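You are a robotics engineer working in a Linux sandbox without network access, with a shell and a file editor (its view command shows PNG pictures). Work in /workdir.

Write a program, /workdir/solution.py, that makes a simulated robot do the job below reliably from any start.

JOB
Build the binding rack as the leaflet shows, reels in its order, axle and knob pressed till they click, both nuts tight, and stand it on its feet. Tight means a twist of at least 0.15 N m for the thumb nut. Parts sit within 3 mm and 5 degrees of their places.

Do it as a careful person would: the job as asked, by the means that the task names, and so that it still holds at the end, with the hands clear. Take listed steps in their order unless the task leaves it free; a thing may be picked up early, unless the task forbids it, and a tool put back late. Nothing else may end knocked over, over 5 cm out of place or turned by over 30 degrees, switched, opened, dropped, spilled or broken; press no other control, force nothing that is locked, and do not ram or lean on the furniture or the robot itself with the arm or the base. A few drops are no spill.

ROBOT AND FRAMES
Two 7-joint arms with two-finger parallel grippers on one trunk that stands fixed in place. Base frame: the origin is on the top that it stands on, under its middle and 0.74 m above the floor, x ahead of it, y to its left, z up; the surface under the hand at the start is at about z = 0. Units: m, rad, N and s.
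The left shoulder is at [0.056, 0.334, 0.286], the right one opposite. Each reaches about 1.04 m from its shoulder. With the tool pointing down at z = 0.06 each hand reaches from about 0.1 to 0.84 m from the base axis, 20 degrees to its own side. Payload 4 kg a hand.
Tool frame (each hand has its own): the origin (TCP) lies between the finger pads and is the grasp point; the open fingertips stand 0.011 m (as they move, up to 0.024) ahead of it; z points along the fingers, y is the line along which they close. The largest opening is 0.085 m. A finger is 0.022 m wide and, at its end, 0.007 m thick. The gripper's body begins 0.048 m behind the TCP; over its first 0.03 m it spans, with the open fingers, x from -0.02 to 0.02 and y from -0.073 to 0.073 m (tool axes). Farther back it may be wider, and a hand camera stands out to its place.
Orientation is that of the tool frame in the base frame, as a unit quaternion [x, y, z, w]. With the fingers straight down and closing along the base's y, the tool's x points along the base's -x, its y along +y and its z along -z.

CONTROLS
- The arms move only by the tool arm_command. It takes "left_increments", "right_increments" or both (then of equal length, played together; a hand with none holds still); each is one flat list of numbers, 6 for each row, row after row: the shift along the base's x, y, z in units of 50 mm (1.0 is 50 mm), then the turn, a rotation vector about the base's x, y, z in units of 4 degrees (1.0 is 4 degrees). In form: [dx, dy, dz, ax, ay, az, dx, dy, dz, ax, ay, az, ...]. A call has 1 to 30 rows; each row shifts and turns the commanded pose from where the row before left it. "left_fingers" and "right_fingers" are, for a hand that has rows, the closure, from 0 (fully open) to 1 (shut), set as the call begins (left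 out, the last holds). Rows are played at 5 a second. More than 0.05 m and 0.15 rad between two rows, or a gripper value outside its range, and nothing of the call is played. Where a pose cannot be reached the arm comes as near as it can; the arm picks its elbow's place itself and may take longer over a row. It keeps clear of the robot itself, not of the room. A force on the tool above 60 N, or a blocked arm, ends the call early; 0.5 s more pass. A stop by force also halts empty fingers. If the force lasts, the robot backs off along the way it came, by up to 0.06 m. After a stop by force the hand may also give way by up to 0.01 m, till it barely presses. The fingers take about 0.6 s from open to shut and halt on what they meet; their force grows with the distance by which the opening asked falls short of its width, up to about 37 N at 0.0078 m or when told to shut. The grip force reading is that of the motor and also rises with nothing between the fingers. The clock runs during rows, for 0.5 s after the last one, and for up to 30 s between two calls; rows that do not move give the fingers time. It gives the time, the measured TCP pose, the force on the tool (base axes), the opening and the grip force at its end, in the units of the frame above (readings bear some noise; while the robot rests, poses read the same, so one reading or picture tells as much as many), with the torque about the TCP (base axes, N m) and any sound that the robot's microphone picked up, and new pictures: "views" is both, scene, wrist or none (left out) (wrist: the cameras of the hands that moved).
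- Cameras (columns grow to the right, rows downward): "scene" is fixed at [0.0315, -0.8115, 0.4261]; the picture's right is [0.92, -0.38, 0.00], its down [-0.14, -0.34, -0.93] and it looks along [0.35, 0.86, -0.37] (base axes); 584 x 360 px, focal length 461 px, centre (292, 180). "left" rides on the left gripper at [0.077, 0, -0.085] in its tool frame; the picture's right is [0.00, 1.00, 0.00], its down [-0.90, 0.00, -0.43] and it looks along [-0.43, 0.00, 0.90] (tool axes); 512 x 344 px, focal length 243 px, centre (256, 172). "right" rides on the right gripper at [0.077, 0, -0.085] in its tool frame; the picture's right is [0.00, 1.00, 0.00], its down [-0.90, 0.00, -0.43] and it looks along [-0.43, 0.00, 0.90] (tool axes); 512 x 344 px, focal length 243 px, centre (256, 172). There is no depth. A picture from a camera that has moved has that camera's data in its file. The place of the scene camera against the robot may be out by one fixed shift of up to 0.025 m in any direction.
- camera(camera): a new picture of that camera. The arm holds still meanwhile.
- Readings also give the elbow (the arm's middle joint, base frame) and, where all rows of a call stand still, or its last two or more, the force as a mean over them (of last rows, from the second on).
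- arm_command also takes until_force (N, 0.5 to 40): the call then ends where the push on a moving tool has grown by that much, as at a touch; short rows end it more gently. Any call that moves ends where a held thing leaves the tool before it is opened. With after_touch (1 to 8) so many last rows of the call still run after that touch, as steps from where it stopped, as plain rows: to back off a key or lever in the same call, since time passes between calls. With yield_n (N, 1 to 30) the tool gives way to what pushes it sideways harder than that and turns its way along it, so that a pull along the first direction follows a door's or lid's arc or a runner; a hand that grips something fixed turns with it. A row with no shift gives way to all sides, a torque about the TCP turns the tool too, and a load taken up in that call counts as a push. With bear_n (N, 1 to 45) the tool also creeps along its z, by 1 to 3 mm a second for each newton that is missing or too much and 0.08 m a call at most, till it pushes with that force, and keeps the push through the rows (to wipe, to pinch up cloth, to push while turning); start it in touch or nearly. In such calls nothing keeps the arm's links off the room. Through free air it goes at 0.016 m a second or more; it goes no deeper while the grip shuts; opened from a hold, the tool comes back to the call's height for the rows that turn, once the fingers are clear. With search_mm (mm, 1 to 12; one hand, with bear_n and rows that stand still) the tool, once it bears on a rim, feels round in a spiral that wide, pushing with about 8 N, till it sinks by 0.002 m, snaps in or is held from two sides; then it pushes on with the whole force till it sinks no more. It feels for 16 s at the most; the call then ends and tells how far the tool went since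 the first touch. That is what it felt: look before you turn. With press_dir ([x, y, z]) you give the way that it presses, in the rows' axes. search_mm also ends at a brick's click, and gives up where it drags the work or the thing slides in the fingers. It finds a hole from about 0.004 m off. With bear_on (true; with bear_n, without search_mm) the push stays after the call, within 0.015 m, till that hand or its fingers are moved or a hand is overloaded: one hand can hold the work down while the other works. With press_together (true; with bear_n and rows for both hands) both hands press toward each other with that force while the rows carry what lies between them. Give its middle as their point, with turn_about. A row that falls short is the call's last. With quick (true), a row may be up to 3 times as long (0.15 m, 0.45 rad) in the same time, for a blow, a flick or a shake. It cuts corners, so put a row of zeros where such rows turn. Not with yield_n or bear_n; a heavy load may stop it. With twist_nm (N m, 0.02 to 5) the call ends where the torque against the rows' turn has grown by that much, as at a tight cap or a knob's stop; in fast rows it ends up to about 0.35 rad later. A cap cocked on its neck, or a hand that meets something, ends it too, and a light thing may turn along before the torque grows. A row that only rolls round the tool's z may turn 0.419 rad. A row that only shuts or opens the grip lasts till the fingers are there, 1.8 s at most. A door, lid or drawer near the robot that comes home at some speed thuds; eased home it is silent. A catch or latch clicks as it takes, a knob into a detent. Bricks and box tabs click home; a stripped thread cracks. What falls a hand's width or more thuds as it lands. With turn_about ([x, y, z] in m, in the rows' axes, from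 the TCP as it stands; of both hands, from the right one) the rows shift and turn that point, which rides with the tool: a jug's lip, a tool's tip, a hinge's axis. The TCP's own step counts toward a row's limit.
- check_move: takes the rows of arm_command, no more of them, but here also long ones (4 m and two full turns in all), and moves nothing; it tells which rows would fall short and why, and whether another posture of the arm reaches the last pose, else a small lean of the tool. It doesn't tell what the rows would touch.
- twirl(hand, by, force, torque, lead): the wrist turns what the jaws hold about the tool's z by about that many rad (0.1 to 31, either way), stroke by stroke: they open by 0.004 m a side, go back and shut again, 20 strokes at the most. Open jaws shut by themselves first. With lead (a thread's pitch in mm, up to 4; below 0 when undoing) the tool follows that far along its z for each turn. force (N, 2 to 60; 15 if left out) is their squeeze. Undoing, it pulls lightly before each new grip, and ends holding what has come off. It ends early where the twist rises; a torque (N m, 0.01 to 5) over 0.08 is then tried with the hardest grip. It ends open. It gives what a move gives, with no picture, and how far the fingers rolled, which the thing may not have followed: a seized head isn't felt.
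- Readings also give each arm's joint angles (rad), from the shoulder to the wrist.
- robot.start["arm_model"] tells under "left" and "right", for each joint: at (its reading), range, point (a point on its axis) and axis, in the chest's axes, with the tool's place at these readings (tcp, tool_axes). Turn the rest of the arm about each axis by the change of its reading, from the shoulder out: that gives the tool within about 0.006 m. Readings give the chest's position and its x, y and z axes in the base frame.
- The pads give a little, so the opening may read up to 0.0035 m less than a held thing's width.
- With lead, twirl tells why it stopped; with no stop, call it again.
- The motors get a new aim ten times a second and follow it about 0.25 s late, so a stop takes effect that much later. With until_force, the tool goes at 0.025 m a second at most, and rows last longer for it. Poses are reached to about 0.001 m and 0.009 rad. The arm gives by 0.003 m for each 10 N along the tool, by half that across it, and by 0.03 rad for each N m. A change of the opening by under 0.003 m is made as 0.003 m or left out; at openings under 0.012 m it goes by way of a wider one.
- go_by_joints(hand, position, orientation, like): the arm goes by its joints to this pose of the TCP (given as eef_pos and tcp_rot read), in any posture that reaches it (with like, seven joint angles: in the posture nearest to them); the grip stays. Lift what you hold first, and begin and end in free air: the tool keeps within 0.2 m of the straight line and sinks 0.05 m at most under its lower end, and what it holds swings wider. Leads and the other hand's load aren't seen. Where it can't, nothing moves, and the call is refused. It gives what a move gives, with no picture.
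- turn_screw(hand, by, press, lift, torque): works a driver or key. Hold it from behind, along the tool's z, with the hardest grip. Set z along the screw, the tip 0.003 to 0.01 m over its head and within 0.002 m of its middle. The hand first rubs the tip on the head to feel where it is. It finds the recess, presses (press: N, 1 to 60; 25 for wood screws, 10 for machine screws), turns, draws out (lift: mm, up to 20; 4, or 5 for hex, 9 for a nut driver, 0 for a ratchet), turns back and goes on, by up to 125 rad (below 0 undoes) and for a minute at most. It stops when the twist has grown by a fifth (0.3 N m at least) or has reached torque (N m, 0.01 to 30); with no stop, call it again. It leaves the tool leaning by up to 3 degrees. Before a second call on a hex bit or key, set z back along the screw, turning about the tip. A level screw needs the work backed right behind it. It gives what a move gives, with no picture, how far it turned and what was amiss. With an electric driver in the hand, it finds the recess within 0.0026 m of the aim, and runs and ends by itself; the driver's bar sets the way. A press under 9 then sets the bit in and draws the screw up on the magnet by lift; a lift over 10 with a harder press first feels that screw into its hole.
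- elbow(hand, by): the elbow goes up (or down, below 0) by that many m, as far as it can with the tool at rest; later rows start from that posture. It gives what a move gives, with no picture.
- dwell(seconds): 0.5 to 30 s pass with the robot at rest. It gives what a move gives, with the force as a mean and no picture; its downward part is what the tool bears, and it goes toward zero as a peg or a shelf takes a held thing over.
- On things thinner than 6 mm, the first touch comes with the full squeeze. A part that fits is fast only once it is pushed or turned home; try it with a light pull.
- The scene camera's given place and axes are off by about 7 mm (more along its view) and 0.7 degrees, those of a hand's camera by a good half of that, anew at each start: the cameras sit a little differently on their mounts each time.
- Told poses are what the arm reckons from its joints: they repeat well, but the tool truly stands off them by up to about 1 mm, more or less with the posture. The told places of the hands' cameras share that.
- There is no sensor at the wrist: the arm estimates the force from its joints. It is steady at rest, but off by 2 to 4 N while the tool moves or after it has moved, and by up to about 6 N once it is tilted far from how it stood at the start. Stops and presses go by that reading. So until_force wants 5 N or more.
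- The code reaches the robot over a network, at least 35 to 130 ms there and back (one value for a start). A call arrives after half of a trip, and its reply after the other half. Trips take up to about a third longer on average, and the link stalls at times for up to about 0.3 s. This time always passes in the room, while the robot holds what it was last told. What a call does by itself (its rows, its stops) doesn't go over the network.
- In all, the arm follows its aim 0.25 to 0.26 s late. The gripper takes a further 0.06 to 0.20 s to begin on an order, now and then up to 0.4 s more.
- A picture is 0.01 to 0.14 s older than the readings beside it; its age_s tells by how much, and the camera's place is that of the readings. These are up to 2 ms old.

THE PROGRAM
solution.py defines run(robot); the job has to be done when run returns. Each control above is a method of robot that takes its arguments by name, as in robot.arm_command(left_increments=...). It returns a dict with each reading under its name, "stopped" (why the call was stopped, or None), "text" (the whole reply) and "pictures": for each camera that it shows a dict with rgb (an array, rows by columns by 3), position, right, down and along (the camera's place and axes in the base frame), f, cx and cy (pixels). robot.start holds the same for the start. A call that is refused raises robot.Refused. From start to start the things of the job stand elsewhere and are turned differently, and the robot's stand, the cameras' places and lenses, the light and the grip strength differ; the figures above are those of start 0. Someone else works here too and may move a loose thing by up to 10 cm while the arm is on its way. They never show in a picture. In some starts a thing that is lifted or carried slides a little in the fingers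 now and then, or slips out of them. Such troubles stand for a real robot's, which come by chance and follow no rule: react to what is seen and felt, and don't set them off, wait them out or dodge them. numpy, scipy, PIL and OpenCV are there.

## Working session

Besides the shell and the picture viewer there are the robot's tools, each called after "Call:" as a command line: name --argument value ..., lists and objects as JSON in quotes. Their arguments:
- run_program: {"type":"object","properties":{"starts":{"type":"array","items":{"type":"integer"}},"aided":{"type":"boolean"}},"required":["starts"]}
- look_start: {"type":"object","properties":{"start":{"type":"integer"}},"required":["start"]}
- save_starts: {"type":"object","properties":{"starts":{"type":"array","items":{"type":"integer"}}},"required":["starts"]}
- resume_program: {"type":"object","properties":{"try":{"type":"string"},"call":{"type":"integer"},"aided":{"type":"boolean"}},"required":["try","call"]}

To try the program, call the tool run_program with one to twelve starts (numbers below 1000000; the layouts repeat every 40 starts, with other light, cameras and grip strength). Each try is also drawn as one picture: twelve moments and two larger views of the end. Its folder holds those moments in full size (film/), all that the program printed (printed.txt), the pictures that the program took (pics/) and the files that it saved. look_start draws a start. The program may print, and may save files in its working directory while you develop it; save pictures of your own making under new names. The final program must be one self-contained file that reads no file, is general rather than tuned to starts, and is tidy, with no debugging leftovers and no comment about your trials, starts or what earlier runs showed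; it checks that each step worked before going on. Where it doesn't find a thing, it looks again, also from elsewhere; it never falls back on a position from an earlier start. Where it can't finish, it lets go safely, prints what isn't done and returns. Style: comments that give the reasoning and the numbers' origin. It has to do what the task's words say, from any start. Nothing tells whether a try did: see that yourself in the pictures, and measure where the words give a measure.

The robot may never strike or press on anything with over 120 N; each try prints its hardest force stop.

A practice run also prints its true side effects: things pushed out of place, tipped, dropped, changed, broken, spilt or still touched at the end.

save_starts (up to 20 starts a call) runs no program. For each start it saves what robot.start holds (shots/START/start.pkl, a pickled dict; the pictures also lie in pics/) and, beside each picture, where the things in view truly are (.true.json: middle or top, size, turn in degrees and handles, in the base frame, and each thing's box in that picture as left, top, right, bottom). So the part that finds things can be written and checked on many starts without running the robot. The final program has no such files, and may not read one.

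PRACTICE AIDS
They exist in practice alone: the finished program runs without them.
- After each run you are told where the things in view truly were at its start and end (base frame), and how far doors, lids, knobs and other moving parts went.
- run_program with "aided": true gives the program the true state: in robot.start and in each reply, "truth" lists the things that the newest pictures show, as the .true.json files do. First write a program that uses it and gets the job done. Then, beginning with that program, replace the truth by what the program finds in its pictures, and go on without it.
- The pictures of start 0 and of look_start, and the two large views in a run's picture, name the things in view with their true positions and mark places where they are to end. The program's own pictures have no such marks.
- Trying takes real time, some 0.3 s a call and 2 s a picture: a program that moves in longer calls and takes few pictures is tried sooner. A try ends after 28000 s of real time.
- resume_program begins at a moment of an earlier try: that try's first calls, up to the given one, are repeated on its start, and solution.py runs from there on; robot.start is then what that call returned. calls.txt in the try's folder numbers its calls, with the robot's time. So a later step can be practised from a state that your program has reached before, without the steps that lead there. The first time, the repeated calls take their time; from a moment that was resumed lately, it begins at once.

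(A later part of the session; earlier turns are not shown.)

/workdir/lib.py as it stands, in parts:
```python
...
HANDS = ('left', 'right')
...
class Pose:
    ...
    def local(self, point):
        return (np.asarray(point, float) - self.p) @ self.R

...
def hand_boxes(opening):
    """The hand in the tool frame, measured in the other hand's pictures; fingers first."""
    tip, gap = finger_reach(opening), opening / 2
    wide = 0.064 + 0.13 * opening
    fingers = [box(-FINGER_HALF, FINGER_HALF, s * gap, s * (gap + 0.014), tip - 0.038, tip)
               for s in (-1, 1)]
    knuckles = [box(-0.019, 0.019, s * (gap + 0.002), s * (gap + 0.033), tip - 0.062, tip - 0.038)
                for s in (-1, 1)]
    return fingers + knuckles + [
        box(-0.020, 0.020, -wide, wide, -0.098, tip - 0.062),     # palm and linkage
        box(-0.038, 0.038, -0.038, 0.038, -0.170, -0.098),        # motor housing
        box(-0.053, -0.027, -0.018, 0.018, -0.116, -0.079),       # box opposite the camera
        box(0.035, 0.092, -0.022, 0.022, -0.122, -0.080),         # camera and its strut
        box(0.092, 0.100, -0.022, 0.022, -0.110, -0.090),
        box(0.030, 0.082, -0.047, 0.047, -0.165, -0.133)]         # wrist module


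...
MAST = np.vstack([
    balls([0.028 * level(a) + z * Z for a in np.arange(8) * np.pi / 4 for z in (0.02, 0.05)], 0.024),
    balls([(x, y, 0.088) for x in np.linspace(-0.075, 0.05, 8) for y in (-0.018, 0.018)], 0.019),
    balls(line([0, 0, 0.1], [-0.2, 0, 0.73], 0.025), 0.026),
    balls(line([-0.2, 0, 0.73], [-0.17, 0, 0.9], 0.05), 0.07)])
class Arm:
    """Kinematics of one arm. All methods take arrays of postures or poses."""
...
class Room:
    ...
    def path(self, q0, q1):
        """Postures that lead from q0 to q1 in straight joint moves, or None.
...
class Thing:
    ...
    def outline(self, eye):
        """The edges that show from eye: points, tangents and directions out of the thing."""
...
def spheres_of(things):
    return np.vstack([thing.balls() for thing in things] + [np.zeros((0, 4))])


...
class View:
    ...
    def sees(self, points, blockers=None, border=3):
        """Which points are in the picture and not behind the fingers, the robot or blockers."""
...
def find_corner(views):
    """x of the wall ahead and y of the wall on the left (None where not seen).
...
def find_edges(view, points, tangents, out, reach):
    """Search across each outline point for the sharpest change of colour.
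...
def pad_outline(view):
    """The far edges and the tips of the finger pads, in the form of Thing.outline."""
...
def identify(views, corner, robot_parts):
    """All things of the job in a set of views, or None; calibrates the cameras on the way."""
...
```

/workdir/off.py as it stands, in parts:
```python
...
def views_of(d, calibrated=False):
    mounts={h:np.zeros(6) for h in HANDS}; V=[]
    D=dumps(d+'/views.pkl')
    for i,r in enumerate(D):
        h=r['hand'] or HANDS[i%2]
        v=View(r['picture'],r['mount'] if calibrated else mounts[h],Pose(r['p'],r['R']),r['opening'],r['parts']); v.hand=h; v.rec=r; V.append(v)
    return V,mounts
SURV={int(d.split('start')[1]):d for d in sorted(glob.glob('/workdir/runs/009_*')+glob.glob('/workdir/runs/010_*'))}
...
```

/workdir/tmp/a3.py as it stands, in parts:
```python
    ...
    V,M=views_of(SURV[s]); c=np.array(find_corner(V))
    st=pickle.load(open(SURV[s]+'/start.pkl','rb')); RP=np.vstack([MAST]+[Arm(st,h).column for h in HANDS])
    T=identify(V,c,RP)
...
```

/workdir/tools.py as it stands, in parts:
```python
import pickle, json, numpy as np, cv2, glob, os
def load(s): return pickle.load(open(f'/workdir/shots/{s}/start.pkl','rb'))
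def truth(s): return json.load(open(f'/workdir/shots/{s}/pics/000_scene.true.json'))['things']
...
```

```bash
cd /workdir && cat > tmp/a7.py <<'E'
from off import *
import lib
print({(k,load(s)['pictures'][k]['f']) for s in range(0,20) if os.path.exists(f'shots/{s}') for k in ('left','right')})
for s in list(SURV):
    V,M=views_of(SURV[s]); c=np.array(find_corner(V))
    st=pickle.load(open(SURV[s]+'/start.pkl','rb')); RP=np.vstack([MAST]+[Arm(st,h).column for h in HANDS])
    T=identify(V,c,RP); F=[t for t in T if t.kind in('frame','cheek','reel','holder')]
    # linear solve with extra unknowns
    rows=[];ms=[];ws=[]; n=len(F)*4
    for v in V:
        h=HANDS.index(v.hand); cam=v.camera
        for k in range(-1,len(F)):
            if k<0: e=pad_outline(v)
            else:
                e=F[k].outline(cam.p); sn=v.sees(e[0],spheres_of(t for t in T if t is not F[k])); e=[a[sn] for a in e]
            if len(e[0])<4: continue
            miss,con,g=find_edges(v,*e,2.5); J=np.zeros((len(miss),n+17)); P=e[0]
            if k>=0: J[:,4*k:4*k+4]=np.c_[g[:,:2],np.cross(P-F[k].middle,g)[:,2],np.ones(len(P))]; J[:,-1]=g[:,2]
            L=cam.local(P); gl=g@cam.R; rad=(gl[:,:2]*L[:,:2]).sum(1); r2=(L[:,:2]**2).sum(1)/L[:,2]**2
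            J[:,n+8*h:n+8*h+8]=np.c_[-gl,-np.cross(P-cam.p,g)@cam.R,rad,rad*r2]
            rows.append(J); ms.append(miss); ws.append(np.clip((con-3)/12,0,1))
    J,m,w=map(np.concatenate,(rows,ms,ws))
    o=[]
    for sf,sk,sz in ((1e-7,1e-7,1e-7),(1e-7,1e-7,.003),(.02,1e-7,.003),(.02,.02,.003)):
        sp=np.r_[[.02,.02,.2,.5]*len(F),[.004,.004,.008,.007,.007,.007,sf,sk]*2,sz]; x=np.zeros(n+17)
        for sc in (1,.7,.5,.4,.4):
            r=w/(1+((m-J@x)/sc)**2); x=np.linalg.solve(J.T@(r[:,None]*J)+np.diag(sp**-2.),J.T@(r*m))
        o.append('%.3f'%np.median(np.abs(m-J@x)[w>.5])+' f%5.1f %5.1f'%(x[n+6]*1e3,x[n+14]*1e3)*(sf>1e-3)+' k%5.1f %5.1f'%(x[n+7]*1e3,x[n+15]*1e3)*(sk>1e-3)+' z%4.1f'%(x[-1]*1e3)*(sz>1e-3))
    print(s,' | '.join(o))
E
./py tmp/a7.py
```

```text
{('right', 243.2), ('left', 243.2)}
0 0.183 | 0.176 z-1.0 | 0.177 f  0.1  -2.7 z-0.6 | 0.175 f -0.3  -2.0 k  0.4  -1.2 z-0.6
10 0.168 | 0.166 z 0.4 | 0.166 f -0.2   0.1 z 0.4 | 0.164 f -0.4   0.2 k -0.5  -0.9 z 0.6
1 0.143 | 0.142 z 0.3 | 0.141 f -0.1  -1.6 z 0.5 | 0.138 f  0.3  -1.7 k -0.8   0.1 z 0.6
12 0.186 | 0.183 z-0.8 | 0.178 f -0.4  -2.3 z-0.3 | 0.177 f -0.6  -1.8 k  3.1   0.4 z-0.7
13 0.168 | 0.165 z 0.8 | 0.161 f  2.2  -1.5 z 0.7 | 0.160 f  1.8  -1.0 k  0.1  -1.4 z 0.9
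14 0.171 | 0.165 z-0.4 | 0.168 f  0.6  -0.2 z-0.5 | 0.167 f  0.2   0.5 k  0.3  -1.4 z-0.4
17 0.160 | 0.151 z 0.7 | 0.144 f  0.8   2.3 z 0.3 | 0.139 f  1.4   1.8 k -1.7   0.2 z 0.5
2 0.164 | 0.147 z 1.2 | 0.150 f  0.5   2.3 z 0.8 | 0.147 f  0.8   1.7 k -0.3   1.0 z 0.8
22 0.151 | 0.134 z-0.7 | 0.133 f -1.0  -0.9 z-0.4 | 0.134 f -0.8  -0.9 k -0.9  -0.2 z-0.3
3 0.168 | 0.168 z 0.1 | 0.166 f -1.2  -0.7 z 0.3 | 0.163 f -1.6  -0.1 k  1.7  -0.8 z 0.3
4 0.166 | 0.163 z-0.4 | 0.159 f  0.4   1.5 z-0.7 | 0.159 f  0.7   1.1 k  0.7   1.8 z-0.9
6 0.168 | 0.166 z-0.4 | 0.157 f -2.9  -2.3 z 0.3 | 0.159 f -2.9  -2.1 k -0.6  -0.5 z 0.4
7 0.266 | 0.257 z-1.3 | 0.252 f -0.9   2.9 z-1.8 | 0.244 f  1.2   1.5 k -4.2   2.4 z-1.7
9 0.179 | 0.182 z 0.5 | 0.181 f -0.1   0.9 z 0.5 | 0.177 f -0.6   1.7 k  0.8  -1.6 z 0.5
```

```bash
cd /workdir && ls && wc -l src/*.py exp/*.py && cat build.sh resume.sh && cat src/a_head.py src/b_arm.py
```

```text
build.sh
exp
lib.py
mock.py
off.py
pics
py
resume.sh
runs
shots
solution.py
src
start0
summ.py
tmp
tools.py
   163 src/a_head.py
   326 src/b_arm.py
   166 src/c_things.py
    97 src/d_view.py
   215 src/e_motion.py
   118 src/f_fit.py
   202 src/g_find.py
    78 src/h_look.py
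   115 src/i_handle.py
   100 src/j_job.py
    51 exp/base.py
    42 exp/cal.py
    92 exp/dev.py
    12 exp/e1.py
    32 exp/e2.py
    15 exp/e20.py
    13 exp/e21.py
    22 exp/e22.py
    40 exp/e3.py
    18 exp/e4.py
    15 exp/e5.py
    19 exp/e6.py
    47 exp/kin.py
  1998 total
#!/bin/bash
# build.sh [extra files]: library + extras -> solution.py ; library alone -> lib.py
cd /workdir; cat src/*.py > lib.py; cat lib.py "$@" > solution.py
#!/bin/bash
# usage: resume.sh RUN CALL [experiment.py]
python - "$1" "$2" <<'P' > tmp/state.py
import sys,zlib,base64
print('_STATE=(%s,%r)'%(sys.argv[2],base64.b64encode(zlib.compress(open('runs/%s/ck_%s.pkl'%(sys.argv[1],sys.argv[2]),'rb').read()))))
P
./build.sh exp/dev.py tmp/state.py $3
"""Build the binding rack that the leaflet shows, and stand it on its feet.

The rack is built lying on its fixed cheek, with the axle and both rods upright, so that
every part goes on from above. The hands' cameras find the parts; each part is measured
again before it is taken and, in the fingers, before it is put on. Spacers, reels and
sleeves are carried all the way down to their seats by a hand that leans clear of the
shaft. The controller does not know the room, so postures and paths are planned here.

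Units are m, rad and N, in the robot's base frame, unless a name or comment says degrees.
"""
import functools
import itertools

import cv2
import numpy as np
from scipy.optimize import least_squares
from scipy.spatial.transform import Rotation

# ------------------------------------------------------------------ the kit, as measured
# A cheek is a T: a foot bar with a round-ended stem. Its own frame has the origin under
# the axle hole, x along the bar, y up the stem and z through the board.
BOARD = 0.014
BAR_HALF, BAR_TOP, FOOT = 0.072, -0.056, -0.092
STEM_HALF, STEM_TOP = 0.022, 0.026
RODS = np.array([[-0.052, -0.074, 0.0], [0.052, -0.074, 0.0]])
ROD_R, AXLE_R = 0.003, 0.005
TIP_Z = 0.215                    # where the rods and the seated axle end
AXLE_LENGTH, AXLE_STUB, COLLAR_R, COLLAR_H = 0.213, 0.012, 0.009, 0.003
# Outer radius, height and bore radius of the turned parts.
TURNED = {'reel': (0.028, 0.030, 0.006), 'spacer': (0.0115, 0.010, 0.006),
          'sleeve': (0.009, 0.087, 0.0038), 'nut': (0.013, 0.013, 0.003),
          'knob': (0.013, 0.020, 0.0), 'axle': (AXLE_R, AXLE_LENGTH, 0.0),
          'rod': (ROD_R, TIP_Z, 0.0)}
# The holder is a board with a socket for the axle and four pegs for the sleeves, along x.
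HOLDER_HALF, HOLDER_H, PEG_TOP = (0.1275, 0.030), 0.016, 0.040
SOCKET_X, PEG_XS = -0.100, (-0.047, 0.003, 0.053, 0.103)
# The leaflet is an A3 sheet on a stand; the bench stands in a corner of the room.
LEAFLET_W, LEAFLET_H, LEAFLET_SLOPE = 0.420, 0.297, np.radians(60)
BENCH_DEPTH, BENCH_WIDTH = 0.79, 1.17
# Where its view from above shows the four reels, from the fixed cheek to the knob.
LEAFLET_REELS = [(0.088 + 0.0193 * k, 0.044, 0) for k in range(4)]
# Hue (degrees) of each reel against the grey bench.
REEL_HUES = {'red': 0, 'yellow': 43, 'teal': 175, 'purple': 270}

HANDS = ('left', 'right')
X, Y, Z = np.eye(3)


class Trouble(Exception):
    """A step did not work out; the message says what was seen or felt."""


# ------------------------------------------------------------------------------ geometry
def unit(v):
    v = np.asarray(v, float)
    return v / np.maximum(np.linalg.norm(v, axis=-1, keepdims=True), 1e-12)


def turn(axis, angle):
    """Rotation matrices about one axis, for one angle or an array of them."""
    angle = np.asarray(angle, float)[..., None, None]
    x, y, z = axis
    k = np.array([[0, -z, y], [z, 0, -x], [-y, x, 0]], float)
    return np.eye(3) + np.sin(angle) * k + (1 - np.cos(angle)) * (k @ k)


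def from_rotvec(v):
    return Rotation.from_rotvec(v).as_matrix()


def to_rotvec(R):
    return Rotation.from_matrix(R).as_rotvec()


def swing(a, b):
    """The smallest rotation that takes direction a to direction b."""
    axis = np.cross(unit(a), unit(b))
    return from_rotvec(unit(axis) * np.arctan2(np.linalg.norm(axis), unit(a) @ unit(b)))


def wrap(angle):
    return (angle + np.pi) % (2 * np.pi) - np.pi


def heading(v):
    return float(np.arctan2(v[1], v[0]))


def level(angle):
    """The level unit vector with this heading."""
    return np.array([np.cos(angle), np.sin(angle), 0.0])


def flat(v):
    return np.array([v[0], v[1], 0.0])


class Pose:
    """A place p and axes R (as columns). a @ b is pose b, given in a, seen from outside a."""

    def __init__(self, p=(0, 0, 0), R=None):
        self.p = np.array(p, float)
        self.R = np.eye(3) if R is None else np.array(R, float)

    def __matmul__(self, other):
        return Pose(self.at(other.p), self.R @ other.R)

    def inverse(self):
        return Pose(-self.R.T @ self.p, self.R.T)

    def at(self, local):
        return np.asarray(local, float) @ self.R.T + self.p

    def local(self, point):
        return (np.asarray(point, float) - self.p) @ self.R

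    def moved(self, shift):
        return Pose(self.p + shift, self.R)

    def raised(self, dz):
        return self.moved(dz * Z)

    def toward(self, other, share):
        return Pose(self.p + share * (other.p - self.p),
                    from_rotvec(share * to_rotvec(other.R @ self.R.T)) @ self.R)

    def distance(self, other):
        """Shift and turn between two poses."""
        return np.linalg.norm(other.p - self.p), np.linalg.norm(to_rotvec(other.R @ self.R.T))

    @property
    def yaw(self):
        return heading(self.R[:, 0])


def lying(point, yaw=0.0):
    return Pose(point, turn(Z, yaw))


def tool_axes(side, lean=0.0):
    """Fingers down, camera on the given heading, the hand leaning over to the camera's side."""
    return turn(Z, side) @ turn(Y, lean) @ np.diag([1.0, -1.0, -1.0])


def line(a, b, spacing):
    a, b = np.asarray(a, float), np.asarray(b, float)
    return np.linspace(a, b, max(2, int(np.ceil(np.linalg.norm(b - a) / spacing)) + 1))


def balls(points, radius):
    """Obstacles are sets of spheres: rows of x, y, z and radius."""
    points = np.asarray(points, float).reshape(-1, 3)
    return np.column_stack([points, np.broadcast_to(radius, len(points))])


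def slab_balls(x0, x1, y0, y1, height):
    """Spheres that fill a board lying on z = 0; they bulge out of it by about 2 mm."""
    r = height / 2
    xs = line([x0 + r], [x1 - r], 1.6 * r)[:, 0]
    ys = line([y0 + r], [y1 - r], 1.6 * r)[:, 0]
    return balls([(x, y, r) for x in xs for y in ys], r + 0.002)


# ------------------------------------------------------------------- the robot's own body
FULL_OPENING = 0.085
FINGER_HALF = 0.011
CAMERA_AT = np.array([0.077, 0.0, -0.085])
CAMERA_ALONG = unit([-0.43, 0.0, 0.90])


def finger_reach(opening):
    """How far the fingertips stand ahead of the TCP.

    Each finger swings on a 57 mm link; this gives the stated 11 mm open and 24 mm shut.
    """
    return -0.032 + np.sqrt(0.0568 ** 2 - (opening / 2 - 0.0054) ** 2)


def box(x0, x1, y0, y1, z0, z1, pose=None):
    """A box as its middle's pose and half sizes."""
    low, high = np.minimum([x0, y0, z0], [x1, y1, z1]), np.maximum([x0, y0, z0], [x1, y1, z1])
    return (pose or Pose()) @ Pose((low + high) / 2), (high - low) / 2


def box_corners(pose, half):
    return pose.at(np.array(list(itertools.product((-1, 1), repeat=3))) * half)


def hand_boxes(opening):
    """The hand in the tool frame, measured in the other hand's pictures; fingers first."""
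    tip, gap = finger_reach(opening), opening / 2
    wide = 0.064 + 0.13 * opening
    fingers = [box(-FINGER_HALF, FINGER_HALF, s * gap, s * (gap + 0.014), tip - 0.038, tip)
               for s in (-1, 1)]
    knuckles = [box(-0.019, 0.019, s * (gap + 0.002), s * (gap + 0.033), tip - 0.062, tip - 0.038)
                for s in (-1, 1)]
    return fingers + knuckles + [
        box(-0.020, 0.020, -wide, wide, -0.098, tip - 0.062),     # palm and linkage
        box(-0.038, 0.038, -0.038, 0.038, -0.170, -0.098),        # motor housing
        box(-0.053, -0.027, -0.018, 0.018, -0.116, -0.079),       # box opposite the camera
        box(0.035, 0.092, -0.022, 0.022, -0.122, -0.080),         # camera and its strut
        box(0.092, 0.100, -0.022, 0.022, -0.110, -0.090),
        box(0.030, 0.082, -0.047, 0.047, -0.165, -0.133)]         # wrist module


# The camera mast between the arms: its foot, the bracket on it and the pole leaning back.
MAST = np.vstack([
    balls([0.028 * level(a) + z * Z for a in np.arange(8) * np.pi / 4 for z in (0.02, 0.05)], 0.024),
    balls([(x, y, 0.088) for x in np.linspace(-0.075, 0.05, 8) for y in (-0.018, 0.018)], 0.019),
    balls(line([0, 0, 0.1], [-0.2, 0, 0.73], 0.025), 0.026),
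    balls(line([-0.2, 0, 0.73], [-0.17, 0, 0.9], 0.05), 0.07)])


class Arm:
    """Kinematics of one arm. All methods take arrays of postures or poses."""

    # Spheres along the links, as (from joint, to joint, share of the way, radius).
    LINKS = np.array([(1, 3, s, 0.052) for s in np.linspace(0.3, 0.85, 6)] + [(1, 3, 1, 0.062)]
                     + [(3, 5, s, 0.048) for s in np.linspace(0.15, 0.85, 6)] + [(3, 5, 1, 0.054)]
                     + [(5, 6, s, 0.043) for s in np.linspace(0.25, 0.85, 4)])
    # The controller swings the elbow by itself as a rolling joint passes about 2.5 rad.
    # Short of that, and of the other joints' ends, it moves the joints as little as it can.
    LOW = np.array([-2.75, -2.1, -2.5, 0.2, -2.5, -1.97, -2.5])
    HIGH = np.array([2.75, 2.1, 2.5, 2.47, 2.5, 1.97, 2.5])

    def __init__(self, start, hand):
        model = start['arm_model'][hand]
        chest = Pose(start['chest position'], np.array(start['chest axes']).T)
        self.points = chest.at(model['point'])
        self.axes = unit(np.array(model['axis']) @ chest.R.T)
        self.tool = Pose(chest.at(model['tcp']),
                         Rotation.from_matrix(chest.R @ np.array(model['tool_axes']).T).as_matrix())
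        # Restate the model for the upright arm, where all readings are zero.
        self.points, self.axes, p, R = self.forward(-np.array(model['at']))
        self.tool = Pose(p, R)
        self.signs = np.sign([self.axes[i, 1 if i % 2 else 2] for i in range(7)])
        self.shoulder = np.append(self.points[0, :2], self.points[1, 2])
        self.upper, self.fore, self.hand = np.diff(np.append(self.points[[1, 3, 5], 2], p[2]))
        self.column = np.vstack([balls(line(flat(self.shoulder), self.shoulder, 0.025), 0.051),
                                 balls(self.shoulder, 0.068)])

    def forward(self, q):
        """Joint places, joint axes and the tool's p and R."""
        q = np.asarray(q, float)
        R = np.broadcast_to(np.eye(3), q.shape[:-1] + (3, 3))
        shift = np.zeros(q.shape[:-1] + (3,))
        points, axes = [], []
        for i in range(7):
            points.append(R @ self.points[i] + shift)
            axes.append(R @ self.axes[i])
            R = R @ turn(self.axes[i], q[..., i])
            shift = points[-1] - R @ self.points[i]
        return np.stack(points, -2), np.stack(axes, -2), R @ self.tool.p + shift, R @ self.tool.R

    def follow(self, q, p, R, rounds=3):
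        """The postures nearest to q with the tool at p, R, and whether they get there."""
        for step in range(rounds + 1):
            points, axes, p_now, R_now = self.forward(q)
            error = np.hstack([p - p_now, to_rotvec(R @ R_now.transpose(0, 2, 1))])
            if step == rounds:
                return q, np.abs(error).max(1) < 0.001
            J = np.concatenate([np.cross(axes, p_now[:, None] - points), axes], axis=2)
            change = J @ np.linalg.solve(J.transpose(0, 2, 1) @ J + 1e-5 * np.eye(6), error[..., None])
            q = q + np.clip(change[..., 0], -0.4, 0.4)

    def inverse(self, p, R, swivel, wrist):
        """Postures with the elbow swung by swivel from its top, for a wrist bend of sign wrist.

        The closed form for a ball shoulder and wrist is off by the links' 12 mm side
        steps, which follow() then takes out.
        """
        def roll_bend_roll(M, sign):
            return np.stack([np.arctan2(sign * M[:, 1, 2], sign * M[:, 0, 2]),
                             sign * np.arccos(np.clip(M[:, 2, 2], -1, 1)),
                             np.arctan2(sign * M[:, 2, 1], -sign * M[:, 2, 0])], 1)

        reach = p - R[:, :, 2] * self.hand - self.shoulder
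        along = unit(reach)
        span = np.clip(np.linalg.norm(reach, axis=1), 0.15, self.upper + self.fore - 1e-4)
        bend = np.arccos((span ** 2 - self.upper ** 2 - self.fore ** 2) / (2 * self.upper * self.fore))
        ahead = (self.upper ** 2 - self.fore ** 2 + span ** 2) / (2 * span)
        up = unit(Z - along * along[:, 2:])
        out = np.cos(swivel)[:, None] * up + np.sin(swivel)[:, None] * np.cross(up, along)
        link = unit(along * ahead[:, None] + out * np.sqrt(self.upper ** 2 - ahead ** 2)[:, None])
        hinge = unit(np.cross(link, along)) * self.signs[3]
        upper = np.stack([np.cross(hinge, link), hinge, link], 2)
        a, b = roll_bend_roll(upper, 1), roll_bend_roll(upper, -1)
        shoulder = np.where(((a ** 2).sum(1) <= (b ** 2).sum(1))[:, None], a, b)
        fore = upper @ turn(Y, bend * self.signs[3])
        rest = roll_bend_roll(fore.transpose(0, 2, 1) @ R @ self.tool.R.T, wrist)
        q = np.column_stack([shoulder, bend * self.signs[3], rest]) * self.signs
        return self.follow(q, p, R, rounds=4)

    def within(self, q):
        return ((q > self.LOW) & (q < self.HIGH)).all(-1)

    @staticmethod
    def strain(q):
        """A cost for nearness to the joints' ends, a straight elbow and a straight wrist."""
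        q = np.abs(q)
        return ((np.maximum(q[..., [0, 2, 4, 6]] - 1.9, 0) ** 2).sum(-1) * 2
                + np.maximum(q[..., 3] - 2.3, 0) * 3 + np.maximum(0.6 - q[..., 3], 0) * 3
                + np.maximum(q[..., 5] - 1.8, 0) * 3 + np.maximum(0.45 - q[..., 5], 0) * 4)

    def link_balls(self, joints):
        """Middles of the LINKS spheres, from the joint places."""
        a, b = (joints[..., self.LINKS[:, k].astype(int), :] for k in (0, 1))
        return a + (b - a) * self.LINKS[:, 2:3]

    def body(self, q, opening):
        """The whole arm as an obstacle for the other one."""
        joints, _, p, R = self.forward(q)
        wide = 0.03 + opening / 4
        hand = [((0, 0, -0.12), 0.055), ((0.07, 0, -0.10), 0.04), ((0.05, 0.025, -0.15), 0.04),
                ((0.05, -0.025, -0.15), 0.04), ((0, wide, -0.06), 0.04), ((0, -wide, -0.06), 0.04),
                ((0, opening / 2, 0), 0.03), ((0, -opening / 2, 0), 0.03)]
        return np.vstack([self.column, balls(self.link_balls(joints), self.LINKS[:, 3]),
                          balls(Pose(p, R).at([c for c, _ in hand]), [r for _, r in hand])])


class Room:
    """What one arm has to keep clear of, and with what in its hand.

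    Clearances are what is left beyond a margin: 3 mm for the hand, whose place is known
    to about 1 mm, 15 mm for the links, and 12 mm more toward the robot itself, where the
    controller would step in.
    """
    FAR = 0.06

    def __init__(self, arm, things, robot_parts, corner, floor, opening, load, mates):
        """load is a list of boxes in the tool frame. It and the fingers may come as near as
        they like to the bench and to the spheres in mates."""
        self.arm, self.corner, self.floor, self.mates = arm, corner, floor, len(mates)
        self.boxes = [(pose, half, k < 2) for k, (pose, half) in enumerate(hand_boxes(opening))]
        self.boxes += [(pose, half, True) for pose, half in load]
        margin = np.array([0, 0, 0, 0.012])
        self.cloud = np.vstack([mates, things, robot_parts + margin])
        self.hand_cloud = np.vstack([self.cloud, arm.column + margin]).astype(np.float32)

    def hand_clearance(self, p, R):
        clear = np.full(len(p), self.FAR)
        for pose, half, may_touch in self.boxes:
            cloud = self.hand_cloud[self.mates * may_touch:]
            centres, radii = cloud[:, :3], cloud[:, 3]
            middle, axes = p + R @ pose.p, R @ pose.R
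            spread = np.abs(axes) @ half
            above = middle[:, 2] - spread[:, 2] - self.floor
            above = np.where(above > -0.002, self.FAR, above) if may_touch and not self.floor \
                else above - 0.008
            clear = np.minimum(clear, np.minimum(
                above, (self.corner - middle[:, :2] - spread[:, :2]).min(1) - 0.015))
            middle = middle.astype(np.float32)
            apart = (middle ** 2).sum(1)[:, None] + (centres ** 2).sum(1) - 2 * middle @ centres.T
            i, j = np.nonzero(apart < (np.linalg.norm(half) + radii + self.FAR / 2) ** 2)
            beyond = np.abs(np.einsum('nij,ni->nj', axes[i], centres[j] - middle[i])) - half
            gap = np.linalg.norm(np.maximum(beyond, 0), axis=1) + np.minimum(beyond.max(1), 0)
            np.minimum.at(clear, i, gap - radii[j] - 0.003)
        return clear

    def link_clearance(self, joints):
        middles = self.arm.link_balls(joints)
        radii = self.arm.LINKS[:, 3] + 0.015
        walls = np.minimum((self.corner - middles[..., :2]).min(-1), middles[..., 2] - self.floor)
        # The upper arm's root cannot shun a wall that stands close by the shoulder.
        root = np.where(np.arange(len(radii)) < 3, 0.015, 0)
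        clear = (walls - radii + root).min(-1)
        cloud = self.cloud[self.cloud[:, 2] + self.cloud[:, 3] > middles[..., 2].min() - 0.12]
        centres = cloud[:, :3].astype(np.float32)
        for k, radius in enumerate(radii):
            middle = middles[:, k].astype(np.float32)
            apart = (middle ** 2).sum(1)[:, None] + (centres ** 2).sum(1) - 2 * middle @ centres.T
            clear = np.minimum(clear, (np.sqrt(np.maximum(apart, 0)) - cloud[:, 3]).min(1) - radius)
        return np.minimum(clear, self.FAR)

    def clearance(self, q):
        joints, _, p, R = self.arm.forward(q)
        return np.minimum(self.hand_clearance(p, R), self.link_clearance(joints))

    def postures(self, options, q_now):
        """Rank ways to run through a few tool poses in straight lines.

        options is a list of (cost, poses), all with equally many poses. Gives a list of
        (cost, option's index, posture at the first pose), the best first.
        """
        p, R = sample_lines([poses for _, poses in options])
        count, steps = p.shape[:2]
        clear = self.hand_clearance(p.reshape(-1, 3), R.reshape(-1, 3, 3)).reshape(count, steps).min(1)
        tries = np.array(list(itertools.product(
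            np.flatnonzero(clear > 0), np.radians([0, -12, 12, -25, 25, -45, 45]), (1, -1))))
        if not len(tries):
            return []
        index, swivel = tries[:, 0].astype(int), tries[:, 1]
        q, good = self.arm.inverse(p[index, 0], R[index, 0], swivel, tries[:, 2])
        first, strain, links = q.copy(), np.zeros(len(q)), np.full(len(q), self.FAR)
        alive = np.flatnonzero(good & self.arm.within(q))
        for step in range(steps):
            if not len(alive):
                return []
            new, good = self.arm.follow(q[alive], p[index[alive], step], R[index[alive], step], 2)
            good &= self.arm.within(new) & (np.abs(new - q[alive]).max(1) < 0.45)
            q[alive] = new
            strain[alive] = np.maximum(strain[alive], self.arm.strain(new))
            if step % 2 == 0 or step == steps - 1:
                links[alive] = np.minimum(links[alive], self.link_clearance(self.arm.forward(new)[0]))
            alive = alive[good & (links[alive] > 0)]
        cost = (np.array([c for c, _ in options])[index] + strain + 0.4 * np.abs(swivel)
                + 80 * np.maximum(0.015 - clear[index], 0) + 30 * np.maximum(0.035 - links, 0)
                + 0.15 * np.abs(first - q_now).max(1) + 0.03 * np.abs(first - q_now).sum(1))
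        return [(cost[k], index[k], first[k]) for k in alive[np.argsort(cost[alive])]]

    def path(self, q0, q1):
        """Postures that lead from q0 to q1 in straight joint moves, or None.

        The way keeps 15 mm beyond the margins, less only as near an end as is needed there.
        """
        ends = np.array([q0, q1])
        end_clear, end_p = self.clearance(ends), self.arm.forward(ends)[2]

        def free(a, b):
            q = np.linspace(a, b, 3 + int(np.abs(b - a).max() / 0.04))
            _, _, p, R = self.arm.forward(q)
            if (R[:, 2, 2] > -0.25).any():
                return False
            ramp = end_clear - 0.002 + 0.1 * np.linalg.norm(p[:, None] - end_p, axis=2)
            need = np.minimum(ramp.min(1), 0.015)
            return all((self.clearance(q[part]) >= need[part]).all()
                       for part in (slice(2, None, 5), slice(None)) if len(q[part]))

        if free(q0, q1):
            return [q1]
        # Detours run through postures above the two ends and above places between them.
        rng = np.random.default_rng(0)
        share = np.r_[np.repeat([0.0, 1.0], 24), rng.uniform(0.1, 0.9, 72)][:, None]
        q = q0 + share * (q1 - q0)
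        _, _, p, R = self.arm.forward(q)
        shift = rng.normal(0, 0.06, p.shape) * rng.uniform(0, 1.5, (len(p), 1))
        shift[:, 2] = rng.uniform(0.04, np.maximum(0.5 - p[:, 2], 0.1))
        upright = np.cross(R[:, :, 2], -Z) * rng.uniform(0, 1, (len(p), 1)) ** 2
        for part in np.linspace(0.2, 1, 5):
            q, good = self.arm.follow(q, p + part * shift, from_rotvec(part * upright) @ R)
        q = q[good & (np.abs(q) < self.arm.HIGH + 0.05).all(1)]
        q = q[self.clearance(q) > min(0.015, end_clear.max())] if len(q) else q
        nodes = np.vstack([ends, q])
        length = np.linalg.norm(nodes[:, None] - nodes, axis=2) + 0.4
        length[0, 1] = length[1, 0] = np.inf
        checked = set()
        for _ in range(400):
            route = shortest_route(length)
            if route is None:
                break
            for a, b in zip(route, route[1:]):
                if (a, b) not in checked and not free(nodes[a], nodes[b]):
                    length[a, b] = length[b, a] = np.inf
                    break
                checked.add((a, b))
            else:
                return list(nodes[route[1:]])
        return None


def shortest_route(length):
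    """The shortest chain of nodes from 0 to 1 in a matrix of lengths, or None."""
    best, before = length[0].copy(), np.zeros(len(length), int)
    for _ in range(4):
        through = best[:, None] + length
        better = through.min(0) < best
        before[better], best[better] = through.argmin(0)[better], through.min(0)[better]
    if not np.isfinite(best[1]):
        return None
    route = [1]
    while route[0] != 0:
        route.insert(0, before[route[0]])
    return route


def sample_lines(chains):
    """p and R at most 15 mm and 0.12 rad apart along each chain of poses."""
    p = np.array([[pose.p for pose in chain] for chain in chains])
    R = np.array([[pose.R for pose in chain] for chain in chains])
    all_p, all_R = [p[:, 0]], [R[:, 0]]
    for k in range(p.shape[1] - 1):
        shift, spin = p[:, k + 1] - p[:, k], to_rotvec(R[:, k + 1] @ R[:, k].transpose(0, 2, 1))
        steps = max(np.linalg.norm(shift, axis=1).max() / 0.015, np.linalg.norm(spin, axis=1).max() / 0.12)
        for share in np.linspace(0, 1, int(steps) + 2)[1:]:
            all_p.append(p[:, k] + share * shift)
            all_R.append(from_rotvec(share * spin) @ R[:, k])
    return np.stack(all_p, 1), np.stack(all_R, 1)
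```

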